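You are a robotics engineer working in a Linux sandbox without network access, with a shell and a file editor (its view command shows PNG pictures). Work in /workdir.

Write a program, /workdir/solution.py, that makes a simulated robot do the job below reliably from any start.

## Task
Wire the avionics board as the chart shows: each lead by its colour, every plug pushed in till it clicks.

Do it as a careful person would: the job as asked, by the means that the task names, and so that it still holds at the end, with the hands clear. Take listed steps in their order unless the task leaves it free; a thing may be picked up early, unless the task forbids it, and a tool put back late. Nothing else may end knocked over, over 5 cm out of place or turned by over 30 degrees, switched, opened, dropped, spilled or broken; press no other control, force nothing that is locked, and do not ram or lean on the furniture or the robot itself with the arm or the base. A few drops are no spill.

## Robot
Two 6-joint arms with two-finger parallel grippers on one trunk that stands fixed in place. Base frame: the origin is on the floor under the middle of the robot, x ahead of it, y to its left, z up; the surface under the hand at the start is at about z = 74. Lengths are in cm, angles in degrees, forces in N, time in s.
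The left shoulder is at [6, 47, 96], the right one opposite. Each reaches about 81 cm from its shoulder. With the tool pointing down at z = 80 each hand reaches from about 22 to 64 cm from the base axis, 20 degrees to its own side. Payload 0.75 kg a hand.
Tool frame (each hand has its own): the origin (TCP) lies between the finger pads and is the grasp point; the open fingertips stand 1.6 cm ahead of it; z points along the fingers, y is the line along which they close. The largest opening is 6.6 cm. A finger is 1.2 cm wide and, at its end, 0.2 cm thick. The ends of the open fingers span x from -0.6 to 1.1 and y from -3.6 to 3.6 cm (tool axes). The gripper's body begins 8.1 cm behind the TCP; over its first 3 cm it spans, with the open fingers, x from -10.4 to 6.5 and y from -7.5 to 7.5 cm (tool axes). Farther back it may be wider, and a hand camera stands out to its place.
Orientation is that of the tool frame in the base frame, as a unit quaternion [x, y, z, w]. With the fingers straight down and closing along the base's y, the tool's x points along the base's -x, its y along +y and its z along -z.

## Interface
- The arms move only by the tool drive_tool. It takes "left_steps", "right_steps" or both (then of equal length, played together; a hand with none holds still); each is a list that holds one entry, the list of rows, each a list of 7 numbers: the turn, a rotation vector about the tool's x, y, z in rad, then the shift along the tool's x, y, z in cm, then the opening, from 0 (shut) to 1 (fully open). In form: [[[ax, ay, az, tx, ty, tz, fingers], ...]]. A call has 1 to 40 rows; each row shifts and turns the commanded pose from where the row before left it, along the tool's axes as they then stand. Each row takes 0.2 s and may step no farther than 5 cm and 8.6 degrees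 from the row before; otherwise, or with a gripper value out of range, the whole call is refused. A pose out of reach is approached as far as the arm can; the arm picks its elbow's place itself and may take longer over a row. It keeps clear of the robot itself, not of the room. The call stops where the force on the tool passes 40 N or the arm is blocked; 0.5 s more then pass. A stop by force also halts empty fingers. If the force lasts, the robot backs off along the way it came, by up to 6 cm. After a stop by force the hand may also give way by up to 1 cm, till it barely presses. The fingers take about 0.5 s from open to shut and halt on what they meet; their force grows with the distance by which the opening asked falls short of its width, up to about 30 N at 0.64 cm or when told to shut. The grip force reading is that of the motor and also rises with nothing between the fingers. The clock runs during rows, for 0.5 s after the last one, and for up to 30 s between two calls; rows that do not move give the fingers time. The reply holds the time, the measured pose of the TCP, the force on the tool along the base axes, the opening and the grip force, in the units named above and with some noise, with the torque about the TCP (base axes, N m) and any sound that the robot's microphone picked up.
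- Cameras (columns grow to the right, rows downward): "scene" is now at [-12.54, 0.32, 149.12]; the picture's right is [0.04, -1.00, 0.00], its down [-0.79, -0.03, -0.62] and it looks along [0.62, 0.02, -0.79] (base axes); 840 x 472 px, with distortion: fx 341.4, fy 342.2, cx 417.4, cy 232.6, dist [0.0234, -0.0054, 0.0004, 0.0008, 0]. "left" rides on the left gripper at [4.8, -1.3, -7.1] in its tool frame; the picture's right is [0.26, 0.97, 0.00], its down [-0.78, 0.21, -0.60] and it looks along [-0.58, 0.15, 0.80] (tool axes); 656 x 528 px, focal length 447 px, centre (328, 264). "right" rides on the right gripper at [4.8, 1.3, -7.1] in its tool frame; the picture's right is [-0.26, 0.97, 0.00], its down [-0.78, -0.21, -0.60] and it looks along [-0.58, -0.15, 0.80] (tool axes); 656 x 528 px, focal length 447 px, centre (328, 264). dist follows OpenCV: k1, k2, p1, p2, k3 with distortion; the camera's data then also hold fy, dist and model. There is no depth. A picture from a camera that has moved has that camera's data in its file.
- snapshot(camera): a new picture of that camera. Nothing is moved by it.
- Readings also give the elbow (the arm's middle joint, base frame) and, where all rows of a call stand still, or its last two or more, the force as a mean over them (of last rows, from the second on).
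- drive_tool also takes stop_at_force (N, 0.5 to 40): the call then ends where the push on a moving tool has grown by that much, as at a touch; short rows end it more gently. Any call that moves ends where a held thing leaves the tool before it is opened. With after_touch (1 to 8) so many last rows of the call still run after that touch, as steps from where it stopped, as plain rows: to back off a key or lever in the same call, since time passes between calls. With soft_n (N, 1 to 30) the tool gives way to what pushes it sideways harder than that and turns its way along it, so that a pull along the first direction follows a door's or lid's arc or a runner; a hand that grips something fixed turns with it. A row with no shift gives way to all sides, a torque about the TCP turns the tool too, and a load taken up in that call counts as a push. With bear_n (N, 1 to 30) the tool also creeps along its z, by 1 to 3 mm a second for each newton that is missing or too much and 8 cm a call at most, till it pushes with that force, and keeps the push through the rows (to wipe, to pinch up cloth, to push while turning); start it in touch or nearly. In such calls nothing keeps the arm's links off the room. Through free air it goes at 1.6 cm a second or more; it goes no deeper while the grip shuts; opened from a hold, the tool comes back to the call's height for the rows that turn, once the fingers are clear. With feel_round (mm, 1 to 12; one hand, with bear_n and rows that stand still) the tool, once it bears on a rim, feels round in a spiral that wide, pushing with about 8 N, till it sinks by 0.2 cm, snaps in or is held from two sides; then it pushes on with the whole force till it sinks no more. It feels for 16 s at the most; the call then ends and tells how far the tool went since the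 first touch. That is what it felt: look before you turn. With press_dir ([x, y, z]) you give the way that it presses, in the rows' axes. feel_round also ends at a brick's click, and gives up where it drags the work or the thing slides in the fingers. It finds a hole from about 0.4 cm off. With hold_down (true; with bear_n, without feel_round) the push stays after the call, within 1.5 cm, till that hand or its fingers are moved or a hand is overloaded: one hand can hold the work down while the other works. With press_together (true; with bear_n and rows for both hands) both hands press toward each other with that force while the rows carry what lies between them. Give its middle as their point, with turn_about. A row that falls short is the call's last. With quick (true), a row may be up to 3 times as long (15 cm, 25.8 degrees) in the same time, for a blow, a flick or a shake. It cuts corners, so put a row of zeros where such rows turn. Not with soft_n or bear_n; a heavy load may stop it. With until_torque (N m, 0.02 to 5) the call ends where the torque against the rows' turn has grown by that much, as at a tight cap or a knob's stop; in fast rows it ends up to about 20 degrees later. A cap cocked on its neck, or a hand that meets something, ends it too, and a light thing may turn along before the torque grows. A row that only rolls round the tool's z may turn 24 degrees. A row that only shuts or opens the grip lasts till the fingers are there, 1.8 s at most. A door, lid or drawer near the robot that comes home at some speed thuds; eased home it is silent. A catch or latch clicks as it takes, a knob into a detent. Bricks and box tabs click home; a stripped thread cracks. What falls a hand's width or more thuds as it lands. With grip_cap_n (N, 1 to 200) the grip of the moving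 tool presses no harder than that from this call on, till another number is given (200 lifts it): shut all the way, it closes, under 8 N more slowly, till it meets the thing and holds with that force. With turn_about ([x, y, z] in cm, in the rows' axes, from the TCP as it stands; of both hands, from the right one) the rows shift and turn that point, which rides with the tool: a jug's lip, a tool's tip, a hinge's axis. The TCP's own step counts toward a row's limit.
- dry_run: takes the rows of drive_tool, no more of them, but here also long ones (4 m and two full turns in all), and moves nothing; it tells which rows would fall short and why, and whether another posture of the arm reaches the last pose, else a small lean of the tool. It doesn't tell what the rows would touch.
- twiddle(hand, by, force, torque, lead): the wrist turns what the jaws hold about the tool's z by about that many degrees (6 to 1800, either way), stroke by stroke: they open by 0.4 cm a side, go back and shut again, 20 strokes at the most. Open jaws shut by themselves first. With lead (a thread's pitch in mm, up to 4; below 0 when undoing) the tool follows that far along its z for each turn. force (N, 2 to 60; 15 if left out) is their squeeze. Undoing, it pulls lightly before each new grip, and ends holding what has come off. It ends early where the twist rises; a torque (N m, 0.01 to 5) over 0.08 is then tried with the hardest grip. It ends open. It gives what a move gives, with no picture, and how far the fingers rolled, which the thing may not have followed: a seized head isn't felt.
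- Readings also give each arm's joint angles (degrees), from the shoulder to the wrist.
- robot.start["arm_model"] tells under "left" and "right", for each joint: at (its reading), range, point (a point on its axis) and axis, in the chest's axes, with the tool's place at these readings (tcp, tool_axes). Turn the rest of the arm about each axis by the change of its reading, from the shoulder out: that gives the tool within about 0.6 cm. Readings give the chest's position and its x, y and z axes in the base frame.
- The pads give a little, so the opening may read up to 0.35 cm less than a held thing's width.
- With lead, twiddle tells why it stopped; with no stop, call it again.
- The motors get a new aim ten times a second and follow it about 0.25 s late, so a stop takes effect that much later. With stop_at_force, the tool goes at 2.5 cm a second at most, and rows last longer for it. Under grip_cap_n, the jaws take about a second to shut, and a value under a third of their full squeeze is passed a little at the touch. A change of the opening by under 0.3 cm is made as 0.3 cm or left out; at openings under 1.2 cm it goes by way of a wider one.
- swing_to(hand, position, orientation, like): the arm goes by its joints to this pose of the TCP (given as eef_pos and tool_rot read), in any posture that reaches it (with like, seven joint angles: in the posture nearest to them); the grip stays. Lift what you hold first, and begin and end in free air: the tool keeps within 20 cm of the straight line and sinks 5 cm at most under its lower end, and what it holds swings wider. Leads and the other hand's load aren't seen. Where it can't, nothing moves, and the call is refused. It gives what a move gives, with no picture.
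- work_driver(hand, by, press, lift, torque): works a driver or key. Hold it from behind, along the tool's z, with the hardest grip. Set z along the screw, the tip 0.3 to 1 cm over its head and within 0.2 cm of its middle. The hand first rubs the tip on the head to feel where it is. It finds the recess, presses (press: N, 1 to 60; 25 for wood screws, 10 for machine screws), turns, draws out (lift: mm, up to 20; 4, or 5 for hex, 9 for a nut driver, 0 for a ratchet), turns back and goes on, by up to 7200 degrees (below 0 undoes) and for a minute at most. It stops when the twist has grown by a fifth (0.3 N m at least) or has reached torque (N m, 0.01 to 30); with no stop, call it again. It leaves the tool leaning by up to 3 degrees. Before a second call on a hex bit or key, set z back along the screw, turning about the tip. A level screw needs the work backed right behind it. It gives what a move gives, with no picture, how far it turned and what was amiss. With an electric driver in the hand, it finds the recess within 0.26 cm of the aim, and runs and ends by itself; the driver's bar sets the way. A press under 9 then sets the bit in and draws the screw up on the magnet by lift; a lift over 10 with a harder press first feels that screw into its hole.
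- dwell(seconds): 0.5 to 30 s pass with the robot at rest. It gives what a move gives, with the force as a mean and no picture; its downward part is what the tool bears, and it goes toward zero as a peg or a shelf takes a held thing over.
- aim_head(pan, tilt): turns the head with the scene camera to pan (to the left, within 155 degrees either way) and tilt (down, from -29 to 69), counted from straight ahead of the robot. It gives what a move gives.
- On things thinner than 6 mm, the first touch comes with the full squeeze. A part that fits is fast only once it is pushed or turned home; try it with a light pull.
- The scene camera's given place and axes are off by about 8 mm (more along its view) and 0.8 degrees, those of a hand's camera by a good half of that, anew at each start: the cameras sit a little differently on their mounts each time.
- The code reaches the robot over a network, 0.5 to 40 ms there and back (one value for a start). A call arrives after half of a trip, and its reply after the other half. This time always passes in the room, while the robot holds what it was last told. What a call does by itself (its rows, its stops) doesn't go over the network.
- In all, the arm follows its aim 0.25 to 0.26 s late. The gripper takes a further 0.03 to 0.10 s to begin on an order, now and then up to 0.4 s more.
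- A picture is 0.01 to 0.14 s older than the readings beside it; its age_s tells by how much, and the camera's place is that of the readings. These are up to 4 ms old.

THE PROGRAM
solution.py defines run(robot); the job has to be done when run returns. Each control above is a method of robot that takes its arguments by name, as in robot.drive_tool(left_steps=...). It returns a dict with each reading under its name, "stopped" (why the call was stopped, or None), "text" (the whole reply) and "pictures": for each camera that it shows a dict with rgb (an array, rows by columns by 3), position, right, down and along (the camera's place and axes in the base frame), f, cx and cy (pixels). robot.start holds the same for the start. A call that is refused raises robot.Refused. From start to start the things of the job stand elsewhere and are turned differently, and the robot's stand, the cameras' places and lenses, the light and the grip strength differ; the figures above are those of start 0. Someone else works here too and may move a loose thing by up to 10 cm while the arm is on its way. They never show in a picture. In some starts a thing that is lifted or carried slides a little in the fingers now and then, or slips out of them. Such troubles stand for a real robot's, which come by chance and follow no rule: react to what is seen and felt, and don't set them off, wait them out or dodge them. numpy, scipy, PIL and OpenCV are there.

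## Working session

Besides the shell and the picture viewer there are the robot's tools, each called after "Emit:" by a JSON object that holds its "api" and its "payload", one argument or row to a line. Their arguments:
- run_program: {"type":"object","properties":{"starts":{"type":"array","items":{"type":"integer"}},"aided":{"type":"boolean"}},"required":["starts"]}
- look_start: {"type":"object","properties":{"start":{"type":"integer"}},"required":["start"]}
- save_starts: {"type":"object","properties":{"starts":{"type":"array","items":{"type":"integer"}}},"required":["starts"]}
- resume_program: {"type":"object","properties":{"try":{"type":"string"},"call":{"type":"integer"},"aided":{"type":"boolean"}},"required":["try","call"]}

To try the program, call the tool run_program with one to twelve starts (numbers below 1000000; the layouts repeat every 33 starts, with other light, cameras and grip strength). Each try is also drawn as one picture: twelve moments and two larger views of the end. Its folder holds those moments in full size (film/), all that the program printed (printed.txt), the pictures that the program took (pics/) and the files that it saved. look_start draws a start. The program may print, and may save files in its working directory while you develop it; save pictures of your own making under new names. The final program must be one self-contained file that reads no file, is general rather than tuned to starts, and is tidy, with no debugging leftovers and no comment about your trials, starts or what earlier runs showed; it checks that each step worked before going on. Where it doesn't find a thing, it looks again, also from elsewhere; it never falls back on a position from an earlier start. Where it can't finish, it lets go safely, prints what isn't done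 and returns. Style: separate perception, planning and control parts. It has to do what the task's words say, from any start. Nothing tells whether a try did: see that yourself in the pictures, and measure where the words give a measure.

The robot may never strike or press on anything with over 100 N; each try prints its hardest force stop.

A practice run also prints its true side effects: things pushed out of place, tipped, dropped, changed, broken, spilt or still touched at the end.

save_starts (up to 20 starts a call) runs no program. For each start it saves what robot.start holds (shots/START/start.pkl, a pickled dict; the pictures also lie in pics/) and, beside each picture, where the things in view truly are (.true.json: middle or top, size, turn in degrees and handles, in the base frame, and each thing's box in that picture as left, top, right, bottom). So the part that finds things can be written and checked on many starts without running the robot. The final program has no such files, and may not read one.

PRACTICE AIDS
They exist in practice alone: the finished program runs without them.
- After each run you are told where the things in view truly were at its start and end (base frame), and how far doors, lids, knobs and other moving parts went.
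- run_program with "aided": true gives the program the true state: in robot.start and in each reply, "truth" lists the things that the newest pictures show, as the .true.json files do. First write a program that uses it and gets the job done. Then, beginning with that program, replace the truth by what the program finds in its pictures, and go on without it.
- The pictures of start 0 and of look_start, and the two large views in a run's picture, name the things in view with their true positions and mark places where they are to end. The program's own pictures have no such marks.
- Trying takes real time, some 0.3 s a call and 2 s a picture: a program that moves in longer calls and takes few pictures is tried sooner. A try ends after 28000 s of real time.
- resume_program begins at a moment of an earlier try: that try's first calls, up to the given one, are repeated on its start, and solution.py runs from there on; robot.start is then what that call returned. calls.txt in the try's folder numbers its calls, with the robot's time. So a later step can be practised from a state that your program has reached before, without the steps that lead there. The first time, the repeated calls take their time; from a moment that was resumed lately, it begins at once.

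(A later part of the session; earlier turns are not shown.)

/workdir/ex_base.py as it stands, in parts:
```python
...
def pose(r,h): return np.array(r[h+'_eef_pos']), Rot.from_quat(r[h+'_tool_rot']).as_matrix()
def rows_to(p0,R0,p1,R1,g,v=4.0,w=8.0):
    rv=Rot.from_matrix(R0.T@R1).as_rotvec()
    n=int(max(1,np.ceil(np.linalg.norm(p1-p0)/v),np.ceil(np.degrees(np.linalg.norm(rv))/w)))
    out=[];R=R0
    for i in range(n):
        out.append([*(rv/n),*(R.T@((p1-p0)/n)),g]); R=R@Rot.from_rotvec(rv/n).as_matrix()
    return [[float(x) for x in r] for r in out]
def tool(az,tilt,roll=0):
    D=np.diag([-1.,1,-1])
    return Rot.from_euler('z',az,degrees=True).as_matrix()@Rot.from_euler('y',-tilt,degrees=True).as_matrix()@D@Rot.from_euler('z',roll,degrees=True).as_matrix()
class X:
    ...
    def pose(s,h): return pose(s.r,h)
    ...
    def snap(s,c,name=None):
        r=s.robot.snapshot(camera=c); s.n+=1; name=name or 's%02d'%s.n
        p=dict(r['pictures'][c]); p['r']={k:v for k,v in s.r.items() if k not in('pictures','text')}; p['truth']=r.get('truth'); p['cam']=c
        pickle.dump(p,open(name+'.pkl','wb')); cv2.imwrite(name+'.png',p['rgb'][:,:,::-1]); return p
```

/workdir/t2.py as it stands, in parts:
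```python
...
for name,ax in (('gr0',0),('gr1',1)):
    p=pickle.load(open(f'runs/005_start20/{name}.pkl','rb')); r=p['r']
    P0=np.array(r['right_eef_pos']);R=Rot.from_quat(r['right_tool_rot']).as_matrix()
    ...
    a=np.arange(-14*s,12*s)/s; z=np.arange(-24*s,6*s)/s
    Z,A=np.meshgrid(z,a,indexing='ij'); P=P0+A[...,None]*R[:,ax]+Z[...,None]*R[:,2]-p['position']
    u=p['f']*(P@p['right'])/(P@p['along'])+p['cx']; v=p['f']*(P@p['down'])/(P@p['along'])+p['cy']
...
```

View /workdir/v/m.png

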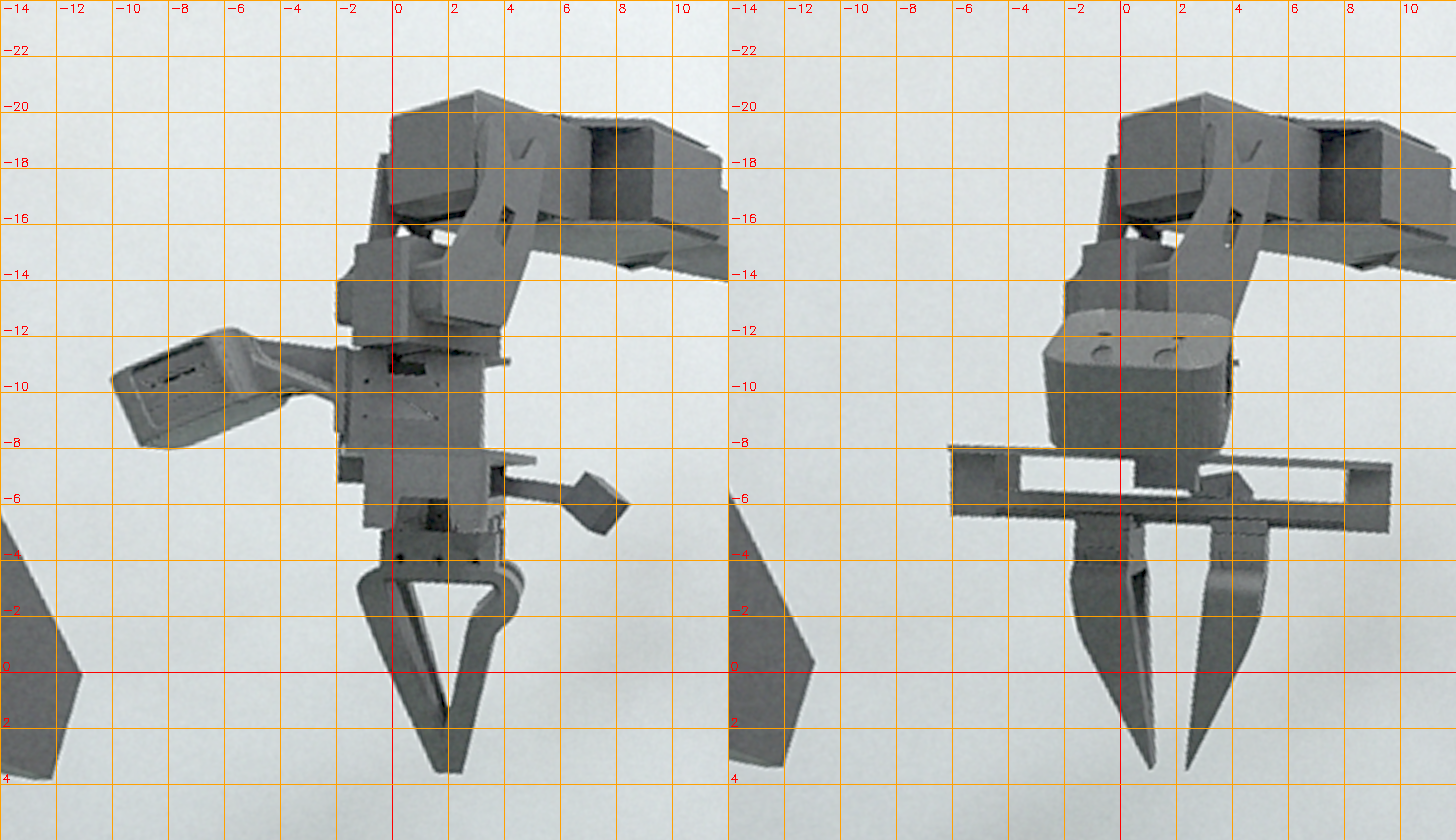

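```bash
cd /workdir
cat > t3.py <<'E'
import pickle,cv2,numpy as np
np.set_printoptions(precision=2,suppress=True)
out=[]
for name in ('br0','br1','bl1','bl2'):
    p=pickle.load(open(f'runs/005_start20/{name}.pkl','rb'))
    s=14
    xs=66-np.arange(32*s)/s; ys=22-np.arange(50*s)/s
    X,Y=np.meshgrid(xs,ys,indexing='ij'); P=np.stack([X,Y,np.full_like(X,76.5)],-1)-p['position']
    u=p['f']*(P@p['right'])/(P@p['along'])+p['cx']; v=p['f']*(P@p['down'])/(P@p['along'])+p['cy']
    im=cv2.remap(p['rgb'][:,:,::-1].copy(),u.astype('f'),v.astype('f'),cv2.INTER_CUBIC)
    for k in range(-25,22,5): cv2.line(im,((22-k)*s,0),((22-k)*s,im.shape[0]),(0,160,255),1); cv2.putText(im,str(k),((22-k)*s+2,12),0,.4,(0,0,255))
    for k in range(35,66,5): cv2.line(im,(0,(66-k)*s),(im.shape[1],(66-k)*s),(0,160,255),1); cv2.putText(im,str(k),(2,(66-k)*s-2),0,.4,(0,0,255))
    out.append(im)
cv2.imwrite('v/m.png',np.vstack([np.hstack(out[:2]),np.hstack(out[2:])]))
E
python3 t3.py
```

```text
(no output)
```

View /workdir/v/m.png

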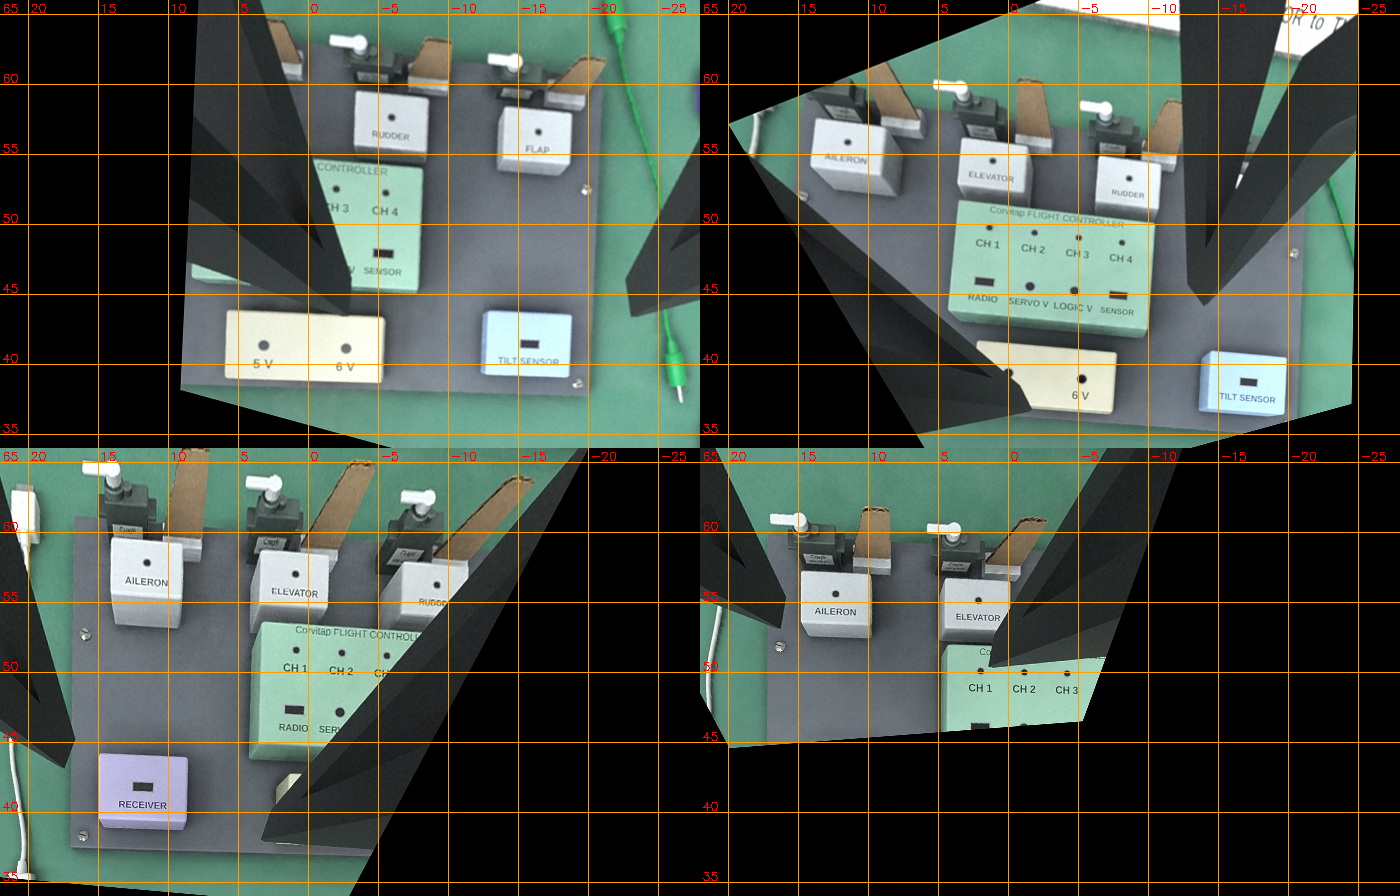

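```bash
cd /workdir; cat > sfm.py <<'E'
import pickle,cv2,numpy as np,glob,itertools
from scipy.spatial.transform import Rotation as Rot
from scipy.optimize import least_squares
np.set_printoptions(precision=3,suppress=True,linewidth=150)
S={'CH1':(2.2,4.8,2.4),'CH2':(2.2,1.6,2.4),'CH3':(2.2,-1.6,2.4),'CH4':(2.2,-4.8,2.4),'RADIO':(-2.2,4.8,2.4),'SV':(-2.2,1.6,2.4),'LV':(-2.2,-1.6,2.4),'SENSOR':(-2.2,-4.8,2.4),
'AIL':(7.3,15,3),'ELE':(7.3,5,3),'RUD':(7.3,-5,3),'FLAP':(7.3,-15,3),'5V':(-8.5,2.8,2.6),'6V':(-8.5,-2.8,2.6),'REC':(-8.3,15,2.4),'TILT':(-8.3,-15,2.4)}
N=list(S);M=np.array([S[k] for k in N],float)
def blobs(rgb):
    g=cv2.GaussianBlur(rgb.mean(2).astype('f'),(0,0),1.0)
    bg=cv2.morphologyEx(g,cv2.MORPH_CLOSE,cv2.getStructuringElement(cv2.MORPH_ELLIPSE,(35,35)))
    m=((g<0.6*bg)&(bg>110)).astype('u1')
    n,l,st,c=cv2.connectedComponentsWithStats(m); out=[]
    for i in range(1,n):
        x,y,w,h,a=st[i]
        if a<10 or a>1500 or x<2 or y<2 or x+w>653 or y+h>525: continue
        pts=np.argwhere(l[y:y+h,x:x+w]==i); ev=np.linalg.eigvalsh(np.cov(pts.T)+np.eye(2)/12)
        if a/(4*np.pi*np.sqrt(ev.prod()))<0.9 or ev[0]/ev[1]<0.08 or ev[0]<1: continue
        out.append(c[i])
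    return np.array(out)
def proj(T,P):
    c=Rot.from_rotvec(T[:3]).apply(P-T[3:]); return 446.6*c[:,:2]/c[:,2:]+[327.5,263.5]
views=[]
for f in sorted(glob.glob('runs/005_start20/b[rl]*.pkl')): views.append((f,pickle.load(open(f,'rb')),(49.5,-2.7)))
for s,c in ((0,(49,-5.2)),(2,(42,-4.5)),(5,(50,-6.5)),(6,(39,-3)),(8,(39,-4.5)),(9,(39,-4)),(17,(45,-4)),(27,(37,-5)),(30,(37,-5.5)),(24,(49,-3)),(13,(45,-3.5))):
    for h in('left','right'): views.append((f'{s}{h}',pickle.load(open(f'shots/{s}/start.pkl','rb'))['pictures'][h],c))
good=[]
for name,p,c in views:
    b=blobs(p['rgb'])
    if len(b)<4: continue
    R=np.array([p['right'],p['down'],p['along']]); T0=np.r_[Rot.from_matrix(R).as_rotvec(),p['position']-[*c,74]]
    best=(0,)
    u=proj(T0,M)
    for i in range(16):
      for j in range(len(b)):
        if np.linalg.norm(u[i]-b[j])>110: continue
        for ro in(-5,0,5):
          for sc in (.93,1,1.07):
            a=np.radians(ro);w=(u-u[i])@np.array([[np.cos(a),np.sin(a)],[-np.sin(a),np.cos(a)]])*sc+b[j]
            d=np.linalg.norm(w[:,None]-b,axis=2); sc_=np.exp(-(d.min(1)/12)**2).sum()
            if sc_>best[0]: best=(sc_,d)
    if best[0]<2.5: continue
    d=best[1];I=np.where(d.min(1)<16)[0];J=d.argmin(1)[I];T=T0
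    for it in range(3):
        T=least_squares(lambda T:np.r_[(proj(T,M[I])-b[J]).ravel(),(T-T0)*[20,20,20,1,1,1]],T,loss='soft_l1',f_scale=3).x
        d=np.linalg.norm(proj(T,M)[:,None]-b,axis=2);I=np.where(d.min(1)<12)[0];J=d.argmin(1)[I]
    if len(I)>=6: good.append([name,T0,T,I,b[J],p])
def res(x):
    P=x[:48].reshape(16,3);r=[]
    for k,g in enumerate(good):
        T=x[48+6*k:54+6*k]; r+=[(proj(T,P[g[3]])-g[4]).ravel(),(T-g[1])*[1,1,1,.1,.1,.1]]
    r.append((P[:8]-M[:8]).mean(0)*100); r.append((P[:8,2]-2.4)*100); r.append([(P[0,0]-P[3,0]+P[4,0]-P[7,0])*100,(P[8,1]-P[11,1]-30)*100]); r.append((P-M).ravel()*.05)
    return np.concatenate(r)
s=least_squares(res,np.r_[M.ravel(),np.concatenate([g[2] for g in good])],loss='cauchy',f_scale=0.7,x_scale='jac',max_nfev=60)
P=s.x[:48].reshape(16,3)
for n,q in zip(N,P): print(n,q,sum(N.index(n) in g[3] for g in good))
for k,g in enumerate(good):
    T=s.x[48+6*k:54+6*k]; g[2]=T
    print(g[0][-12:],len(g[3]),np.round(np.median(np.linalg.norm(proj(T,P[g[3]])-g[4],axis=1)),2),T[3:]-g[1][3:],np.degrees((Rot.from_rotvec(T[:3]).inv()*Rot.from_rotvec(g[1][:3])).as_rotvec()))
pickle.dump((P,good),open('sfm.pkl','wb'))
E
time python3 sfm.py
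```

```text
CH1 [2.004 4.781 2.4  ] 11
CH2 [2.003 1.595 2.401] 13
CH3 [ 2.008 -1.597  2.4  ] 15
CH4 [ 2.006 -4.796  2.4  ] 12
RADIO [-2.004  4.783  2.399] 16
SV [-2.007  1.599  2.4  ] 18
LV [-2.005 -1.591  2.4  ] 14
SENSOR [-2.006 -4.775  2.4  ] 13
AIL [ 7.003 14.968  2.446] 9
ELE [7.012 4.984 2.448] 10
RUD [ 7.003 -5.011  2.438] 7
FLAP [  7.044 -15.032   2.425] 2
5V [-8.38   2.586  2.344] 10
6V [-8.387 -2.587  2.339] 8
REC [-7.589 14.95   2.319] 7
TILT [ -7.637 -14.935   2.398] 6
rt20/bl0.pkl 10 0.08 [1.254 1.077 0.54 ] [-5.766 -3.067 -0.344]
rt20/bl1.pkl 9 0.16 [ 0.957  1.215 -1.255] [-2.59   0.855  1.111]
rt20/bl3.pkl 10 0.16 [ 1.121  0.759 -0.715] [-3.24   0.334  0.691]
rt20/br0.pkl 7 0.16 [ 0.045  1.69  -2.121] [-7.03  -0.211  1.983]
rt20/br1.pkl 14 0.18 [ 0.928  1.332 -0.16 ] [-4.283 -3.281  3.913]
rt20/br2.pkl 7 0.08 [ 1.097  1.117 -0.171] [-5.263 -2.579  5.818]
rt20/br3.pkl 8 0.11 [ 1.157  0.747 -0.425] [-4.567 -4.159  5.096]
rt20/br5.pkl 6 0.12 [ 0.757  0.964 -0.781] [-5.433 -3.427  6.831]
0right 6 0.13 [ 0.017 -1.416 -1.608] [1.973 0.478 0.633]
2left 9 0.18 [ 3.14  -0.5   -1.388] [ 0.246 -2.36  -0.279]
5right 6 0.2 [ 0.8   -3.645 -0.365] [4.205 0.117 3.336]
6left 11 0.14 [ 0.448  1.593 -1.272] [ 0.294  0.925 -2.484]
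8left 11 0.19 [-0.672 -1.088 -1.242] [-1.512 -2.851 -3.982]
9left 6 0.09 [ 0.555 -0.176 -1.359] [ 1.019 -0.286 -0.424]
17left 10 0.14 [ 0.98  -0.253 -1.194] [ 2.008 -2.526  1.062]
17right 6 0.11 [ 1.677  0.155 -0.814] [-0.631  0.827 -4.306]
27left 9 0.16 [-1.727 -0.688 -1.341] [ 1.057 -0.405  1.073]
30left 10 0.18 [-1.359 -0.964 -1.289] [1.592 1.13  1.305]
24left 6 0.07 [-0.341  0.904 -0.468] [-3.431  0.749  3.382]
13left 10 0.13 [ 1.664  0.236 -1.973] [-0.512  0.629  4.095]
real	0m11.263s
user	0m16.424s
sys	0m0.241s
```

```bash
cd /workdir; cat > t4.py <<'E'
import pickle,cv2,numpy as np,warnings
warnings.simplefilter('ignore')
from scipy.spatial.transform import Rotation as Rot
P,good=pickle.load(open('sfm.pkl','rb'))
M=np.array([(2,4.8),(2,1.6),(2,-1.6),(2,-4.8),(-2,4.8),(-2,1.6),(-2,-1.6),(-2,-4.8),(7,15),(7,5),(7,-5),(7,-15),(-8.4,2.6),(-8.4,-2.6),(-7.6,15),(-7.6,-15)])
M=np.c_[M,np.full(16,2.4)]
K=np.array([[446.6,0,327.5],[0,446.6,263.5],[0,0,1]])
s=30
def rect(z):
    xs=14-np.arange(28*s)/s; ys=22-np.arange(44*s)/s
    X,Y=np.meshgrid(xs,ys,indexing='ij'); ims=[]
    for g in good:
        if len(g[3])<7: continue
        R=Rot.from_rotvec(g[2][:3]); ok,rv,tv=cv2.solvePnP(M[g[3]],g[4],K,None,g[2][:3].copy(),-R.apply(g[2][3:]),True)
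        c=np.stack([X,Y,np.full_like(X,z)],-1)@Rot.from_rotvec(rv.ravel()).as_matrix().T+tv.ravel()
        u=446.6*c[...,0]/c[...,2]+327.5;v=446.6*c[...,1]/c[...,2]+263.5
        im=cv2.remap(g[5]['rgb'][:,:,::-1].astype('f'),u.astype('f'),v.astype('f'),cv2.INTER_LINEAR)
        im[(cv2.blur(im.max(2),(25,25))<60)|(im.max(2)==0)]=np.nan; ims.append(im)
    return np.nan_to_num(np.nanmedian(ims,0))
im=rect(2.4); cv2.imwrite('v/top.png',im)
g=cv2.GaussianBlur(im.mean(2),(0,0),1)
def edge(axis,pos,lo,hi):
    if axis==0: pr=g[:,int((22-hi)*s):int((22-lo)*s)].mean(1); c=int((14-pos)*s); o=14
    else: pr=g[int((14-hi)*s):int((14-lo)*s)].mean(0); c=int((22-pos)*s); o=22
    d=np.abs(np.gradient(pr))[c-14:c+15]; k=d.argmax(); w=d[max(k-2,0):k+3]; return round(o-(c-14+(np.arange(max(k-2,0),max(k-2,0)+len(w))*w).sum()/w.sum())/s,2)
for n,(a,b,c,d) in dict(FC=(-4.2,4,-6.8,6.8),AIL=(5.2,8.4,12.5,17.5),ELE=(5.2,8.4,2.5,7.5),RUD=(5.2,8.4,-7.5,-2.5),PW=(-10.6,-6.2,-5.2,5.2),REC=(-9.8,-5.5,12.1,17.9),TILT=(-9.8,-5.5,-17.9,-12.1)).items():
    print(n,edge(0,a,c+.6,d-.6),edge(0,b,c+.6,d-.6),edge(1,c,a+.6,b-.6),edge(1,d,a+.6,b-.6))
for k in range(-20,22,5): cv2.line(im,((22-k)*s,0),((22-k)*s,15),(0,160,255),1); cv2.putText(im,str(k),((22-k)*s+2,26),0,.4,(0,0,255))
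for k in range(-12,14,2): cv2.line(im,(0,(14-k)*s),(15,(14-k)*s),(0,160,255),1); cv2.putText(im,str(k),(18,(14-k)*s),0,.4,(0,0,255))
cv2.imwrite('v/m.png',im)
for z in (0,.3,.6,.9):
    g=cv2.GaussianBlur((lambda i:i[...,1]-i[...,0])(rect(z)),(0,0),1); print(z,edge(0,-12,-10,10),edge(1,20,-10,5),edge(1,-20,-10,5),np.abs(np.gradient(g[int(24*s):int(27*s),int(12*s):int(32*s)].mean(1))).max())
E
time python3 t4.py
```

```text
FC -4.33 3.8 -7.1 7.19
AIL 4.94 8.5 12.6 17.34
ELE 4.94 8.5 2.64 7.39
RUD 4.94 8.5 -7.33 -2.57
PW -10.6 -6.27 -4.93 5.0
REC -9.8 -5.46 12.03 17.94
TILT -10.07 -5.47 -17.93 -11.97
0 -11.56 20.44 -20.44 2.2690601
0.3 -11.56 20.42 -20.4 2.861219
0.6 -11.58 20.33 -20.27 2.012226
0.9 -11.63 20.26 -20.17 1.9011016[ WARN:0@7.191] global loadsave.cpp:1063 imwrite_ Unsupported depth image for selected encoder is fallbacked to CV_8U.

real	0m36.705s
user	0m30.977s
sys	0m6.659s
```

View /workdir/v/m.png

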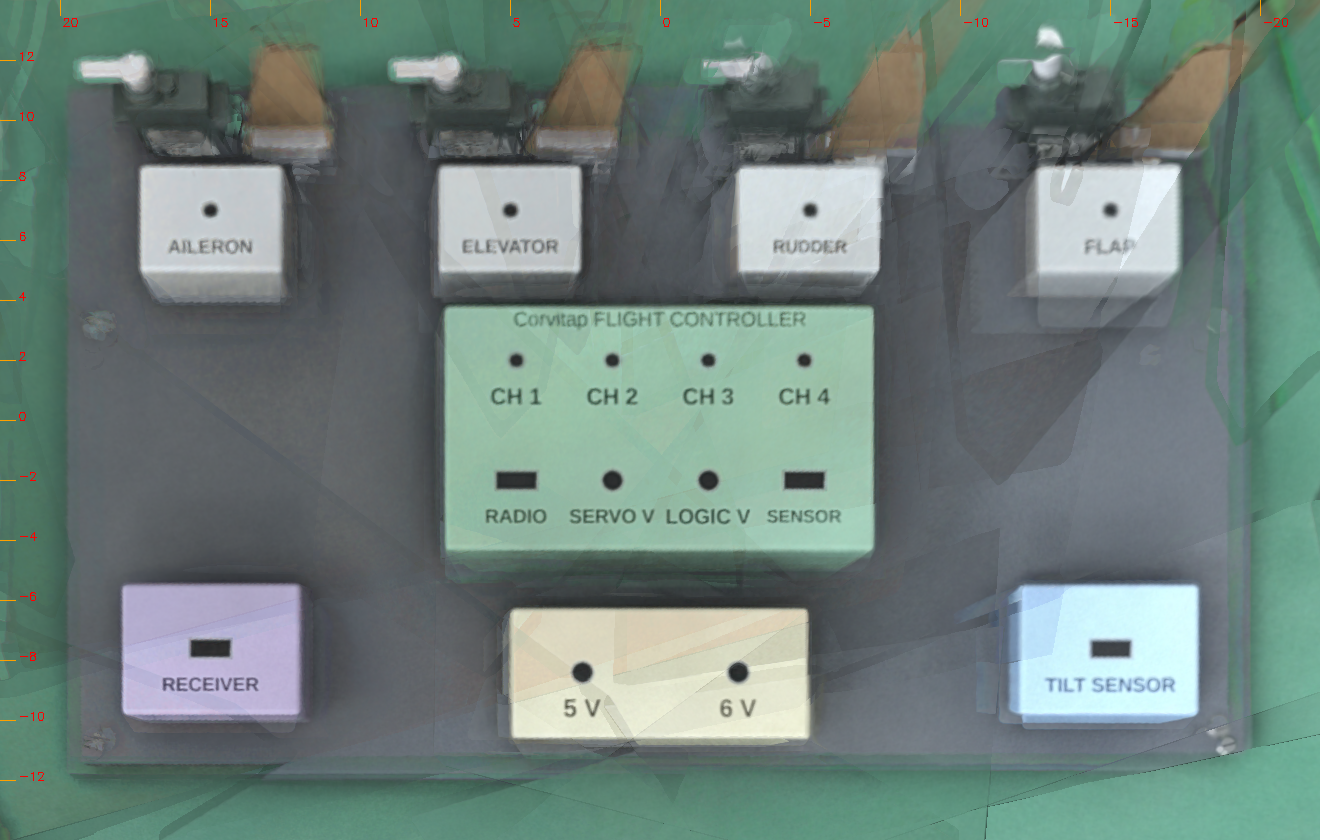

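```bash
cd /workdir
cat > ex_base2.py <<'E'

class Chain:
    def __init__(s,m,chest):
        k=[i for i,r in enumerate(m['range']) if r[1]>r[0]]; s.k=k
        s.at=np.radians(np.array(m['at'])[k]); s.lim=np.radians(np.array(m['range'])[k])
        s.pt=np.array(m['point'])[k]+chest; ax=np.array(m['axis'])[k]; s.ax=ax/np.linalg.norm(ax,axis=1)[:,None]
        s.p=np.array(m['tcp'])+chest; s.R=Rot.from_matrix(np.array(m['tool_axes']).T).as_matrix()
    def fk(s,q,jac=False):
        R=np.eye(3);t=np.zeros(3);A=[];P=[]
        Q=Rot.from_rotvec(s.ax*(q-s.at)[:,None]).as_matrix()
        for i in range(6):
            A.append(R@s.ax[i]);P.append(R@s.pt[i]+t)
            t=t+R@(s.pt[i]-Q[i]@s.pt[i]);R=R@Q[i]
        p=R@s.p+t
        if jac:
            A=np.array(A); return p,R@s.R,np.vstack([np.cross(A,p-np.array(P)).T,A.T])
        return p,R@s.R
    def ik(s,p,R,q):
        q=q.copy()
        for i in range(30):
            a,B,J=s.fk(q,True); e=np.r_[p-a,20*Rot.from_matrix(R@B.T).as_rotvec()]
            if np.abs(e).max()<1e-4: break
            J=J*np.array([1,1,1,20,20,20])[:,None]; d=np.linalg.solve(J.T@J+.05*np.eye(6),J.T@e); q+=d*min(1,.4/np.abs(d).max())
        return q
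class Y(X):
    def __init__(s,robot):
        super().__init__(robot); s.cmd={h:pose(s.r,h) for h in('left','right')}
        s.ch={h:Chain(s.r['arm_model'][h],np.array([0,0,96.])) for h in s.cmd}; s.log=[]
    def q(s,h): return np.radians(np.array(s.r[h+'_joint angles'])[s.ch[h].k])
    def rows(s,h,rows,**kw):
        r=super().rows(h,rows,**kw); p,R=s.cmd[h]
        for w in rows: p=p+R@np.array(w[3:6]); R=R@Rot.from_rotvec(w[:3]).as_matrix()
        s.cmd[h]=(p,R)
        if r['stopped'] or 'bear_n' in kw or 'soft_n' in kw: s.cmd[h]=s.pose(h)
        ex=[l for l in r['text'].split('\n') if not any(l.startswith(k) for k in('t:','left_','right_','chest','head','left joints','right joints'))]
        if ex: print('   >>',ex)
        s.log.append((h,s.cmd[h],s.pose(h),s.q(h),r[h+'_ft_force'],r[h+'_ft_torque']))
        return r
    def go(s,h,p,R=None,g=None,v=4.,w=8.,quiet=False,**kw):
        p0,R0=s.cmd[h]; R=R0 if R is None else R; p=np.array(p,float)
        if g is not None: s.g[h]=g
        r=s.rows(h,rows_to(p0,R0,p,R,s.g[h],v,w),**kw); q,S=s.pose(h); c=s.ch[h]
        if not quiet: print('go',h,p,'err',q-p,'dq',np.degrees(c.ik(q,S,s.q(h))-c.ik(p,R,s.q(h))),'F',r[h+'_ft_force'],r[h+'_finger_gap'],r['t'])
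        return r
    def save(s): pickle.dump((s.log,s.robot.start['arm_model']),open('log.pkl','wb'))
E
cat ex_base.py ex_base2.py > solution.py; cat >> solution.py <<'E'
def run(robot):
    x=Y(robot); rng=np.random.default_rng(0)
    x.go('left',[30,30,100],tool(-30,0))
    B=np.array([45,-4,77.])
    for h,sg in (('right',1),('left',-1)):
        n=0
        while n<(22 if sg>0 else 10):
            az=sg*rng.uniform(-30,80); t=rng.uniform(-35,35); R=tool(az,t,rng.uniform(-20,20))
            look=R@np.array([-.58,-.15*sg,.8]); look=Rot.from_rotvec(R[:,1]*0.12).apply(look)
            d=rng.uniform(20,32); c=B+[rng.uniform(-4,4),rng.uniform(-8,8),0]-d*look; p=c-R@[4.8,1.3*sg,-7.1]
            W=p-20*R[:,2]
            if p[2]<86 or np.linalg.norm(W-[6,-47*sg,96])>57 or np.linalg.norm(W-[6,-47*sg,96])<28: continue
            x.go(h,p,R); x.snap(h,'c%s%02d'%(h[0],n)); n+=1
        if sg>0:
            x.go(h,[43,-6,86],tool(45,50))
            for i in range(30):
                x.go(h,np.array([43,-6,86])+rng.normal(size=3)*(.8 if i<15 else .3),tool(45,50))
        x.go(h,[30,-30*sg,100],tool(30*sg,0))
    x.save()
E
```

```text
(no output)
```

Emit:
{"api": "run_program", "payload": {
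  "starts": [17],
  "aided": true
}}

```text
start 17: the program ran to its end; ended at 93 s after 98 calls; force stops 0; side effects: none; picture: runs/006_start17/film.png
truly, at the start (base frame, cm): yellow lead middle [49.0, 31.3, 74.3]; yellow plug middle [35.5, 27.9, 74.6], turned -78.0 degrees; yellow plug middle [62.8, 33.6, 74.6], turned -78.0 degrees; green lead middle [37.3, -26.2, 74.3]; green plug middle [23.7, -23.1, 74.6], turned -101.0 degrees; green plug middle [51.1, -28.3, 74.6], turned -101.0 degrees; orange lead middle [41.3, 41.1, 74.3]; orange plug middle [27.6, 38.3, 74.6], turned -81.0 degrees; orange plug middle [55.1, 42.7, 74.6], turned -81.0 degrees; blue lead middle [38.1, -33.8, 74.3]; blue plug middle [24.1, -33.4, 74.6], turned -89.0 degrees; blue plug middle [52.0, -33.1, 74.6], turned -89.0 degrees; white lead middle [38.4, 22.5, 74.3]; white plug middle [24.7, 22.6, 74.5], turned -94.0 degrees; white plug middle [52.1, 21.8, 74.5], turned -90.0 degrees; red lead middle [41.4, -44.5, 74.3]
truly, at the end (base frame, cm): yellow lead middle [49.0, 31.3, 74.3]; yellow plug middle [35.5, 27.9, 74.6], turned -78.0 degrees; yellow plug middle [62.8, 33.6, 74.6], turned -78.0 degrees; green lead middle [37.3, -26.2, 74.3]; green plug middle [23.7, -23.1, 74.6], turned -101.0 degrees; green plug middle [51.1, -28.3, 74.6], turned -101.0 degrees; orange lead middle [41.3, 41.1, 74.3]; orange plug middle [27.6, 38.3, 74.6], turned -81.0 degrees; orange plug middle [55.1, 42.7, 74.6], turned -81.0 degrees; blue lead middle [38.1, -33.8, 74.3]; blue plug middle [24.1, -33.4, 74.6], turned -89.0 degrees; blue plug middle [52.0, -33.1, 74.6], turned -89.0 degrees; white lead middle [38.4, 22.5, 74.3]; white plug middle [24.7,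 22.6, 74.5], turned -94.0 degrees; white plug middle [52.1, 21.8, 74.5], turned -90.0 degrees; red lead middle [41.4, -44.5, 74.3]
6.3
go right [43.2  -5.9  85.83] err [ 0.25 -2.6  -0.12] dq [-3.7  -2.29  0.47 -3.14  9.05 -3.8 ] F [-1.6, -0.8, 1.5] 6.61 67.0
go right [42.67 -5.91 86.29] err [ 0.6  -2.52 -0.63] dq [ -3.99  -1.23  -0.39 -15.22   9.33   8.57] F [3.2, 2.7, -2.5] 6.61 67.9
go right [42.97 -5.87 85.89] err [ 0.27 -2.54 -0.24] dq [ -3.57  -2.06   0.12 -14.76   9.37   8.05] F [0.0, 0.1, -0.5] 6.61 68.6
go right [43.02 -6.09 86.09] err [ 0.32 -2.47 -0.45] dq [ -3.59  -1.66  -0.13 -10.9    9.32   4.19] F [0.4, 1.9, -1.8] 6.61 69.5
go right [42.55 -5.81 85.93] err [ 0.36 -2.53 -0.45] dq [ -3.82  -1.73  -0.02 -13.87   9.5    7.11] F [2.3, 1.8, -1.2] 6.61 70.2
go right [43.11 -6.1  86.1 ] err [ 0.14 -2.5  -0.55] dq [ -3.41  -1.71   0.13 -11.64   9.21   4.93] F [-2.1, -1.0, 0.1] 6.61 70.9
go right [42.68 -5.64 85.49] err [ 0.31 -2.48  0.18] dq [ -3.68  -2.57   0.21 -11.96   9.52   5.16] F [-0.8, -0.2, 1.2] 6.61 71.6
go right [42.69 -5.93 86.44] err [ 0.17 -2.4  -0.96] dq [ -3.51  -1.07  -0.13 -19.82   9.35  13.24] F [0.6, 0.7, -2.8] 6.61 72.3
go right [ 30. -30. 100.] err [ 2.8  -1.7   2.12] dq [-3.63  5.61 -9.8  -3.04  9.84 -7.58] F [-0.4, 0.4, -1.9] 6.61 74.4
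go left [35.29 -2.19 88.71] err [-0.16  0.05  0.07] dq [ 0.11 -0.5   0.81 -0.05 -0.57  0.16] F [-2.5, 5.0, -1.1] 6.61 76.7
go left [24.04 -5.59 87.47] err [-0.2   0.15  0.38] dq [ 0.18 -0.84  0.8  -0.04 -0.14 -0.18] F [-0.6, 5.6, -0.8] 6.61 78.3
go left [45.81 13.49 90.33] err [-0.17  0.2   0.08] dq [-0.17 -0.69  1.07  0.4  -0.61 -0.2 ] F [-4.1, 2.5, -0.7] 6.61 81.5
go left [36.7   1.06 86.12] err [-0.1  -0.12  0.94] dq [-0.01 -1.   -0.13  0.86  0.64 -0.91] F [0.7, -2.2, 2.2] 6.61 83.0
go left [36.73  2.8  89.99] err [-0.05  0.09  0.35] dq [ 0.05 -0.77  0.7  -0.17 -0.37 -0.32] F [-2.9, 5.3, 0.4] 6.61 84.4
go left [39.01  4.72 87.65] err [ 0.14  0.27 -0.63] dq [-0.27  0.82 -0.27 -0.08  0.4  -0.56] F [5.0, -4.9, -1.6] 6.61 85.1
go left [37.49  0.3  89.53] err [-0.27  0.02  0.25] dq [ 0.05 -0.78  0.95  0.5  -0.44 -0.61] F [-3.9, 5.8, -1.0] 6.61 86.2
go left [33.87  9.34 94.77] err [ 0.12 -0.07 -0.29] dq [-0.02  0.76 -0.66 -0.14  0.51  0.04] F [2.1, -4.0, 0.3] 6.61 87.3
go left [35.97 -2.64 87.69] err [-0.24  0.09  0.14] dq [-0.03 -0.65  0.86  0.65 -0.4  -0.57] F [-3.0, 5.2, -0.8] 6.61 88.7
go left [39.72  1.42 86.95] err [-0.11  0.25 -0.44] dq [-0.13  0.15  0.52  0.21 -0.04 -0.25] F [-3.1, 2.0, -0.5] 6.61 91.1
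go left [ 30.  30. 100.] err [ 0.47 -0.36 -0.17] dq [-0.46  0.76 -0.44  0.77 -0.96 -0.9 ] F [3.4, -2.8, 0.3] 6.61 93.4
```

```bash
cd /workdir; cut -c1-200 runs/006_start17/printed.txt | head -44
```

```text
go left [ 30.  30. 100.] err [-0.01 -0.31  0.05] dq [ 0.27  0.06 -0.15  0.36 -0.28  0.53] F [3.1, -2.3, 0.3] 6.61 2.1
go right [ 33.15 -18.08  93.3 ] err [ 0.21 -0.08  0.44] dq [-0.2  -0.5  -0.18 -0.26  0.13  0.34] F [-0.3, 0.3, 1.1] 6.61 3.6
go right [ 39.89 -11.56  95.76] err [-0.25 -0.23  0.17] dq [-0.   -1.12  1.58  0.07 -0.75  0.15] F [-3.7, -2.6, -0.4] 6.61 5.2
go right [33.26 -7.52 86.66] err [ 0.23 -0.15 -0.32] dq [-0.44  0.53 -0.35  0.69  0.25 -0.89] F [1.0, 2.6, -0.3] 6.61 7.6
go right [39.67 -4.35 86.4 ] err [-0.24 -0.27 -0.02] dq [ 0.16 -0.76  1.51 -0.36 -0.68 -0.01] F [-3.1, -4.9, -0.4] 6.61 9.1
go right [26.38  0.34 93.32] err [-0.01 -0.14 -1.52] dq [ 0.17  1.7   0.07 -0.58  0.09  0.55] F [0.8, 2.7, -2.1] 6.61 10.7
go right [ 43.15 -14.82  87.51] err [ 0.03 -0.27  0.1 ] dq [-0.18 -0.38  0.33 -0.46 -0.11  0.23] F [-3.0, -2.6, 0.4] 6.61 13.4
go right [29.46  1.24 88.12] err [ 0.2  -0.24 -0.01] dq [-0.07 -0.43  1.05 -0.82 -0.62 -0.08] F [-0.8, -5.5, 0.2] 6.61 17.0
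go right [35.52 -9.1  86.62] err [ 0.1  -0.13 -0.7 ] dq [-0.06  0.97 -0.22 -0.82 -0.01  0.12] F [3.2, 3.4, -1.7] 6.61 20.0
go right [ 42.37 -12.66  87.79] err [-0.18  0.    0.12] dq [ 0.1  -0.44  0.52  0.13 -0.22 -0.1 ] F [-3.6, -3.6, -0.6] 6.61 21.8
go right [42.01 -8.57 90.86] err [ 0.13 -0.25 -0.  ] dq [-0.18 -0.1   0.18 -0.31  0.04  0.21] F [-4.1, -3.4, 0.5] 6.61 23.1
go right [ 43.46 -14.15  94.41] err [ 0.22  0.13 -0.13] dq [-0.1   0.46 -0.58  0.1  -0.13  0.33] F [-5.5, -4.8, -0.2] 6.61 24.1
go right [27.1  -3.22 88.57] err [0.38 0.03 0.17] dq [-0.44 -0.08 -0.14 -0.13 -0.3  -0.46] F [0.0, 1.7, 2.1] 6.61 26.1
go right [ 37.03 -18.39  97.34] err [ 0.1  -0.59 -0.26] dq [-0.56 -0.5   1.22 -0.27 -0.74 -0.33] F [-1.7, -2.2, -2.0] 6.61 28.0
go right [ 37.62 -13.5   91.99] err [ 0.18 -0.4  -0.26] dq [-0.44  0.23  0.04 -0.34  0.36 -0.62] F [3.0, 2.1, 0.4] 6.61 29.4
go right [27.45 -4.04 87.33] err [ 0.15 -0.4   0.13] dq [-0.29 -0.64  0.84 -0.27 -0.24 -0.45] F [-1.7, -3.8, 0.5] 6.61 31.4
go right [ 43.54 -15.81  88.38] err [-0.06 -0.14  0.2 ] dq [-0.05 -0.49  0.41 -0.08 -0.07  0.32] F [-4.5, -2.7, -1.0] 6.61 33.9
go right [38.38 -0.41 87.29] err [-0.11 -0.13  0.05] dq [-0.04 -0.42  0.68  0.17 -0.25 -0.45] F [-3.8, -5.2, -0.3] 6.61 36.3
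go right [34.88 -4.24 95.82] err [ 0.08  0.04 -1.62] dq [ 0.18  2.03 -0.46 -0.57  0.12 -0.17] F [1.5, 2.3, -1.6] 6.61 37.5
go right [ 40.26 -14.42  95.37] err [-0.06 -0.11 -0.91] dq [-0.04  1.01  0.15 -0.03  0.09  0.11] F [4.9, 4.6, -0.4] 6.61 39.4
go right [34.49  4.06 86.12] err [-0.27 -0.04 -0.07] dq [ 0.17 -0.3   0.62  0.2  -0.19 -0.29] F [-2.7, -6.0, -0.8] 6.61 41.9
go right [ 30.58 -18.7   88.57] err [ 0.37 -0.2  -0.36] dq [-0.66  0.82 -0.37  0.27  0.12 -1.07] F [2.0, 3.4, -1.7] 6.61 44.6
go right [ 43.5  -21.71  88.26] err [ 0.02 -0.11  0.26] dq [-0.31 -0.22 -0.19  0.31  0.66 -0.69] F [-3.4, -1.6, 0.7] 6.61 46.2
   >> ["right hand out of reach, approached as far as the arm can: row 6 (row 6: the arm can't take that pose from this posture; short by 2.2 cm and 6.0 degrees)"]
go right [43. -6. 86.] err [ 0.02 -2.17  0.76] dq [ -3.52  -3.26   1.02  25.06   8.57 -31.55] F [-1.0, -1.5, 2.2] 6.61 48.0
   >> ["right hand out of reach, approached as far as the arm can: row 1 (row 1: the arm can't take that pose from this posture; short by 0.7 cm and 0.0 degrees)"]
go right [42.26 -5.36 86.68] err [ 0.4  -2.46  0.06] dq [ -4.28  -2.34   1.17   5.87   8.16 -12.59] F [1.2, 0.0, 0.3] 6.61 48.8
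go right [42.47 -5.87 85.34] err [ 0.52 -2.23  0.85] dq [ -4.06  -3.05   0.27  36.92   9.44 -44.38] F [0.7, -0.3, 1.3] 6.61 49.7
go right [44.88 -6.56 85.64] err [ 0.51 -2.55  0.45] dq [ -4.02  -2.56   0.33  41.86   9.28 -47.77] F [-1.7, -3.0, 1.8] 6.61 50.4
go right [42.15 -6.28 86.  ] err [ 0.41 -2.52 -0.53] dq [ -4.27  -1.59   0.2   24.05   9.47 -31.37] F [3.1, 2.8, -3.1] 6.61 51.1
go right [43.61 -6.49 85.85] err [ 0.3  -2.61  0.38] dq [ -3.94  -2.86   0.77  30.28   9.06 -37.15] F [-2.6, -2.4, 2.0] 6.61 51.8
go right [41.87 -6.66 88.2 ] err [ 0.65 -2.58 -0.61] dq [ -4.44  -1.25  -0.04 -26.03   9.1   19.45] F [3.1, 2.5, -2.3] 6.61 52.8
go right [43.83 -6.63 84.93] err [ 0.27 -2.42  0.42] dq [  -3.92   -2.76    0.5  -122.41   -3.37  114.85] F [-0.9, -0.8, 2.1] 6.61 54.1
go right [42.22 -6.02 86.03] err [ 0.41 -2.71 -0.84] dq [ -4.32  -1.36   0.48  16.15   9.04 -22.71] F [3.2, 3.4, -3.0] 6.61 55.2
go right [42.4  -7.03 87.14] err [ 0.66 -2.4  -0.56] dq [ -4.24  -1.1   -0.64   5.01   9.41 -11.61] F [3.0, 2.6, -2.0] 6.61 56.0
go right [43.36 -6.3  85.82] err [ 0.18 -2.64  0.11] dq [ -3.95  -2.65   0.54  16.39   9.72 -23.57] F [-1.7, -2.3, 1.9] 6.61 56.7
go right [42.58 -8.35 86.09] err [ 0.43 -2.52 -0.65] dq [  -4.22   -1.26   -0.59 -125.7    -3.75  117.86] F [3.5, 2.7, -1.5] 6.61 57.5
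go right [42.14 -6.8  85.49] err [ 0.23 -2.75  0.04] dq [  -4.26   -2.75    0.93 -124.5    -5.56  117.28] F [-1.9, -2.5, 2.2] 6.61 58.4
go right [43.59 -6.94 84.85] err [ 0.33 -2.66  0.02] dq [  -3.93   -2.42    0.51 -116.91   -4.66  109.84] F [-2.0, -0.9, 1.4] 6.61 59.1
go right [43.51 -5.4  85.23] err [ 0.31 -2.71 -0.11] dq [ -4.08  -2.36   1.13  29.25   8.63 -35.57] F [-2.9, -1.9, 3.0] 6.61 60.3
go right [43.45 -6.23 86.24] err [ 0.47 -2.32 -1.02] dq [ -3.88  -0.57  -0.31  17.02   8.66 -23.34] F [2.0, 2.0, -1.7] 6.61 61.0
go right [42.62 -5.75 86.36] err [ 0.39 -2.48 -0.95] dq [-4.05 -0.97  0.02 -5.07  9.06 -1.34] F [3.9, 3.3, -2.8] 6.61 61.8
go right [43.19 -5.83 84.87] err [ 0.09 -2.47  0.22] dq [ -3.52  -2.8    0.58  16.86   9.45 -23.78] F [-1.6, -1.8, 2.0] 6.61 62.6
go right [43.08 -6.01 85.96] err [ 0.21 -2.58 -0.98] dq [ -3.77  -1.17   0.26   3.95   8.95 -10.31] F [2.4, 2.0, -3.2] 6.61 63.4
```

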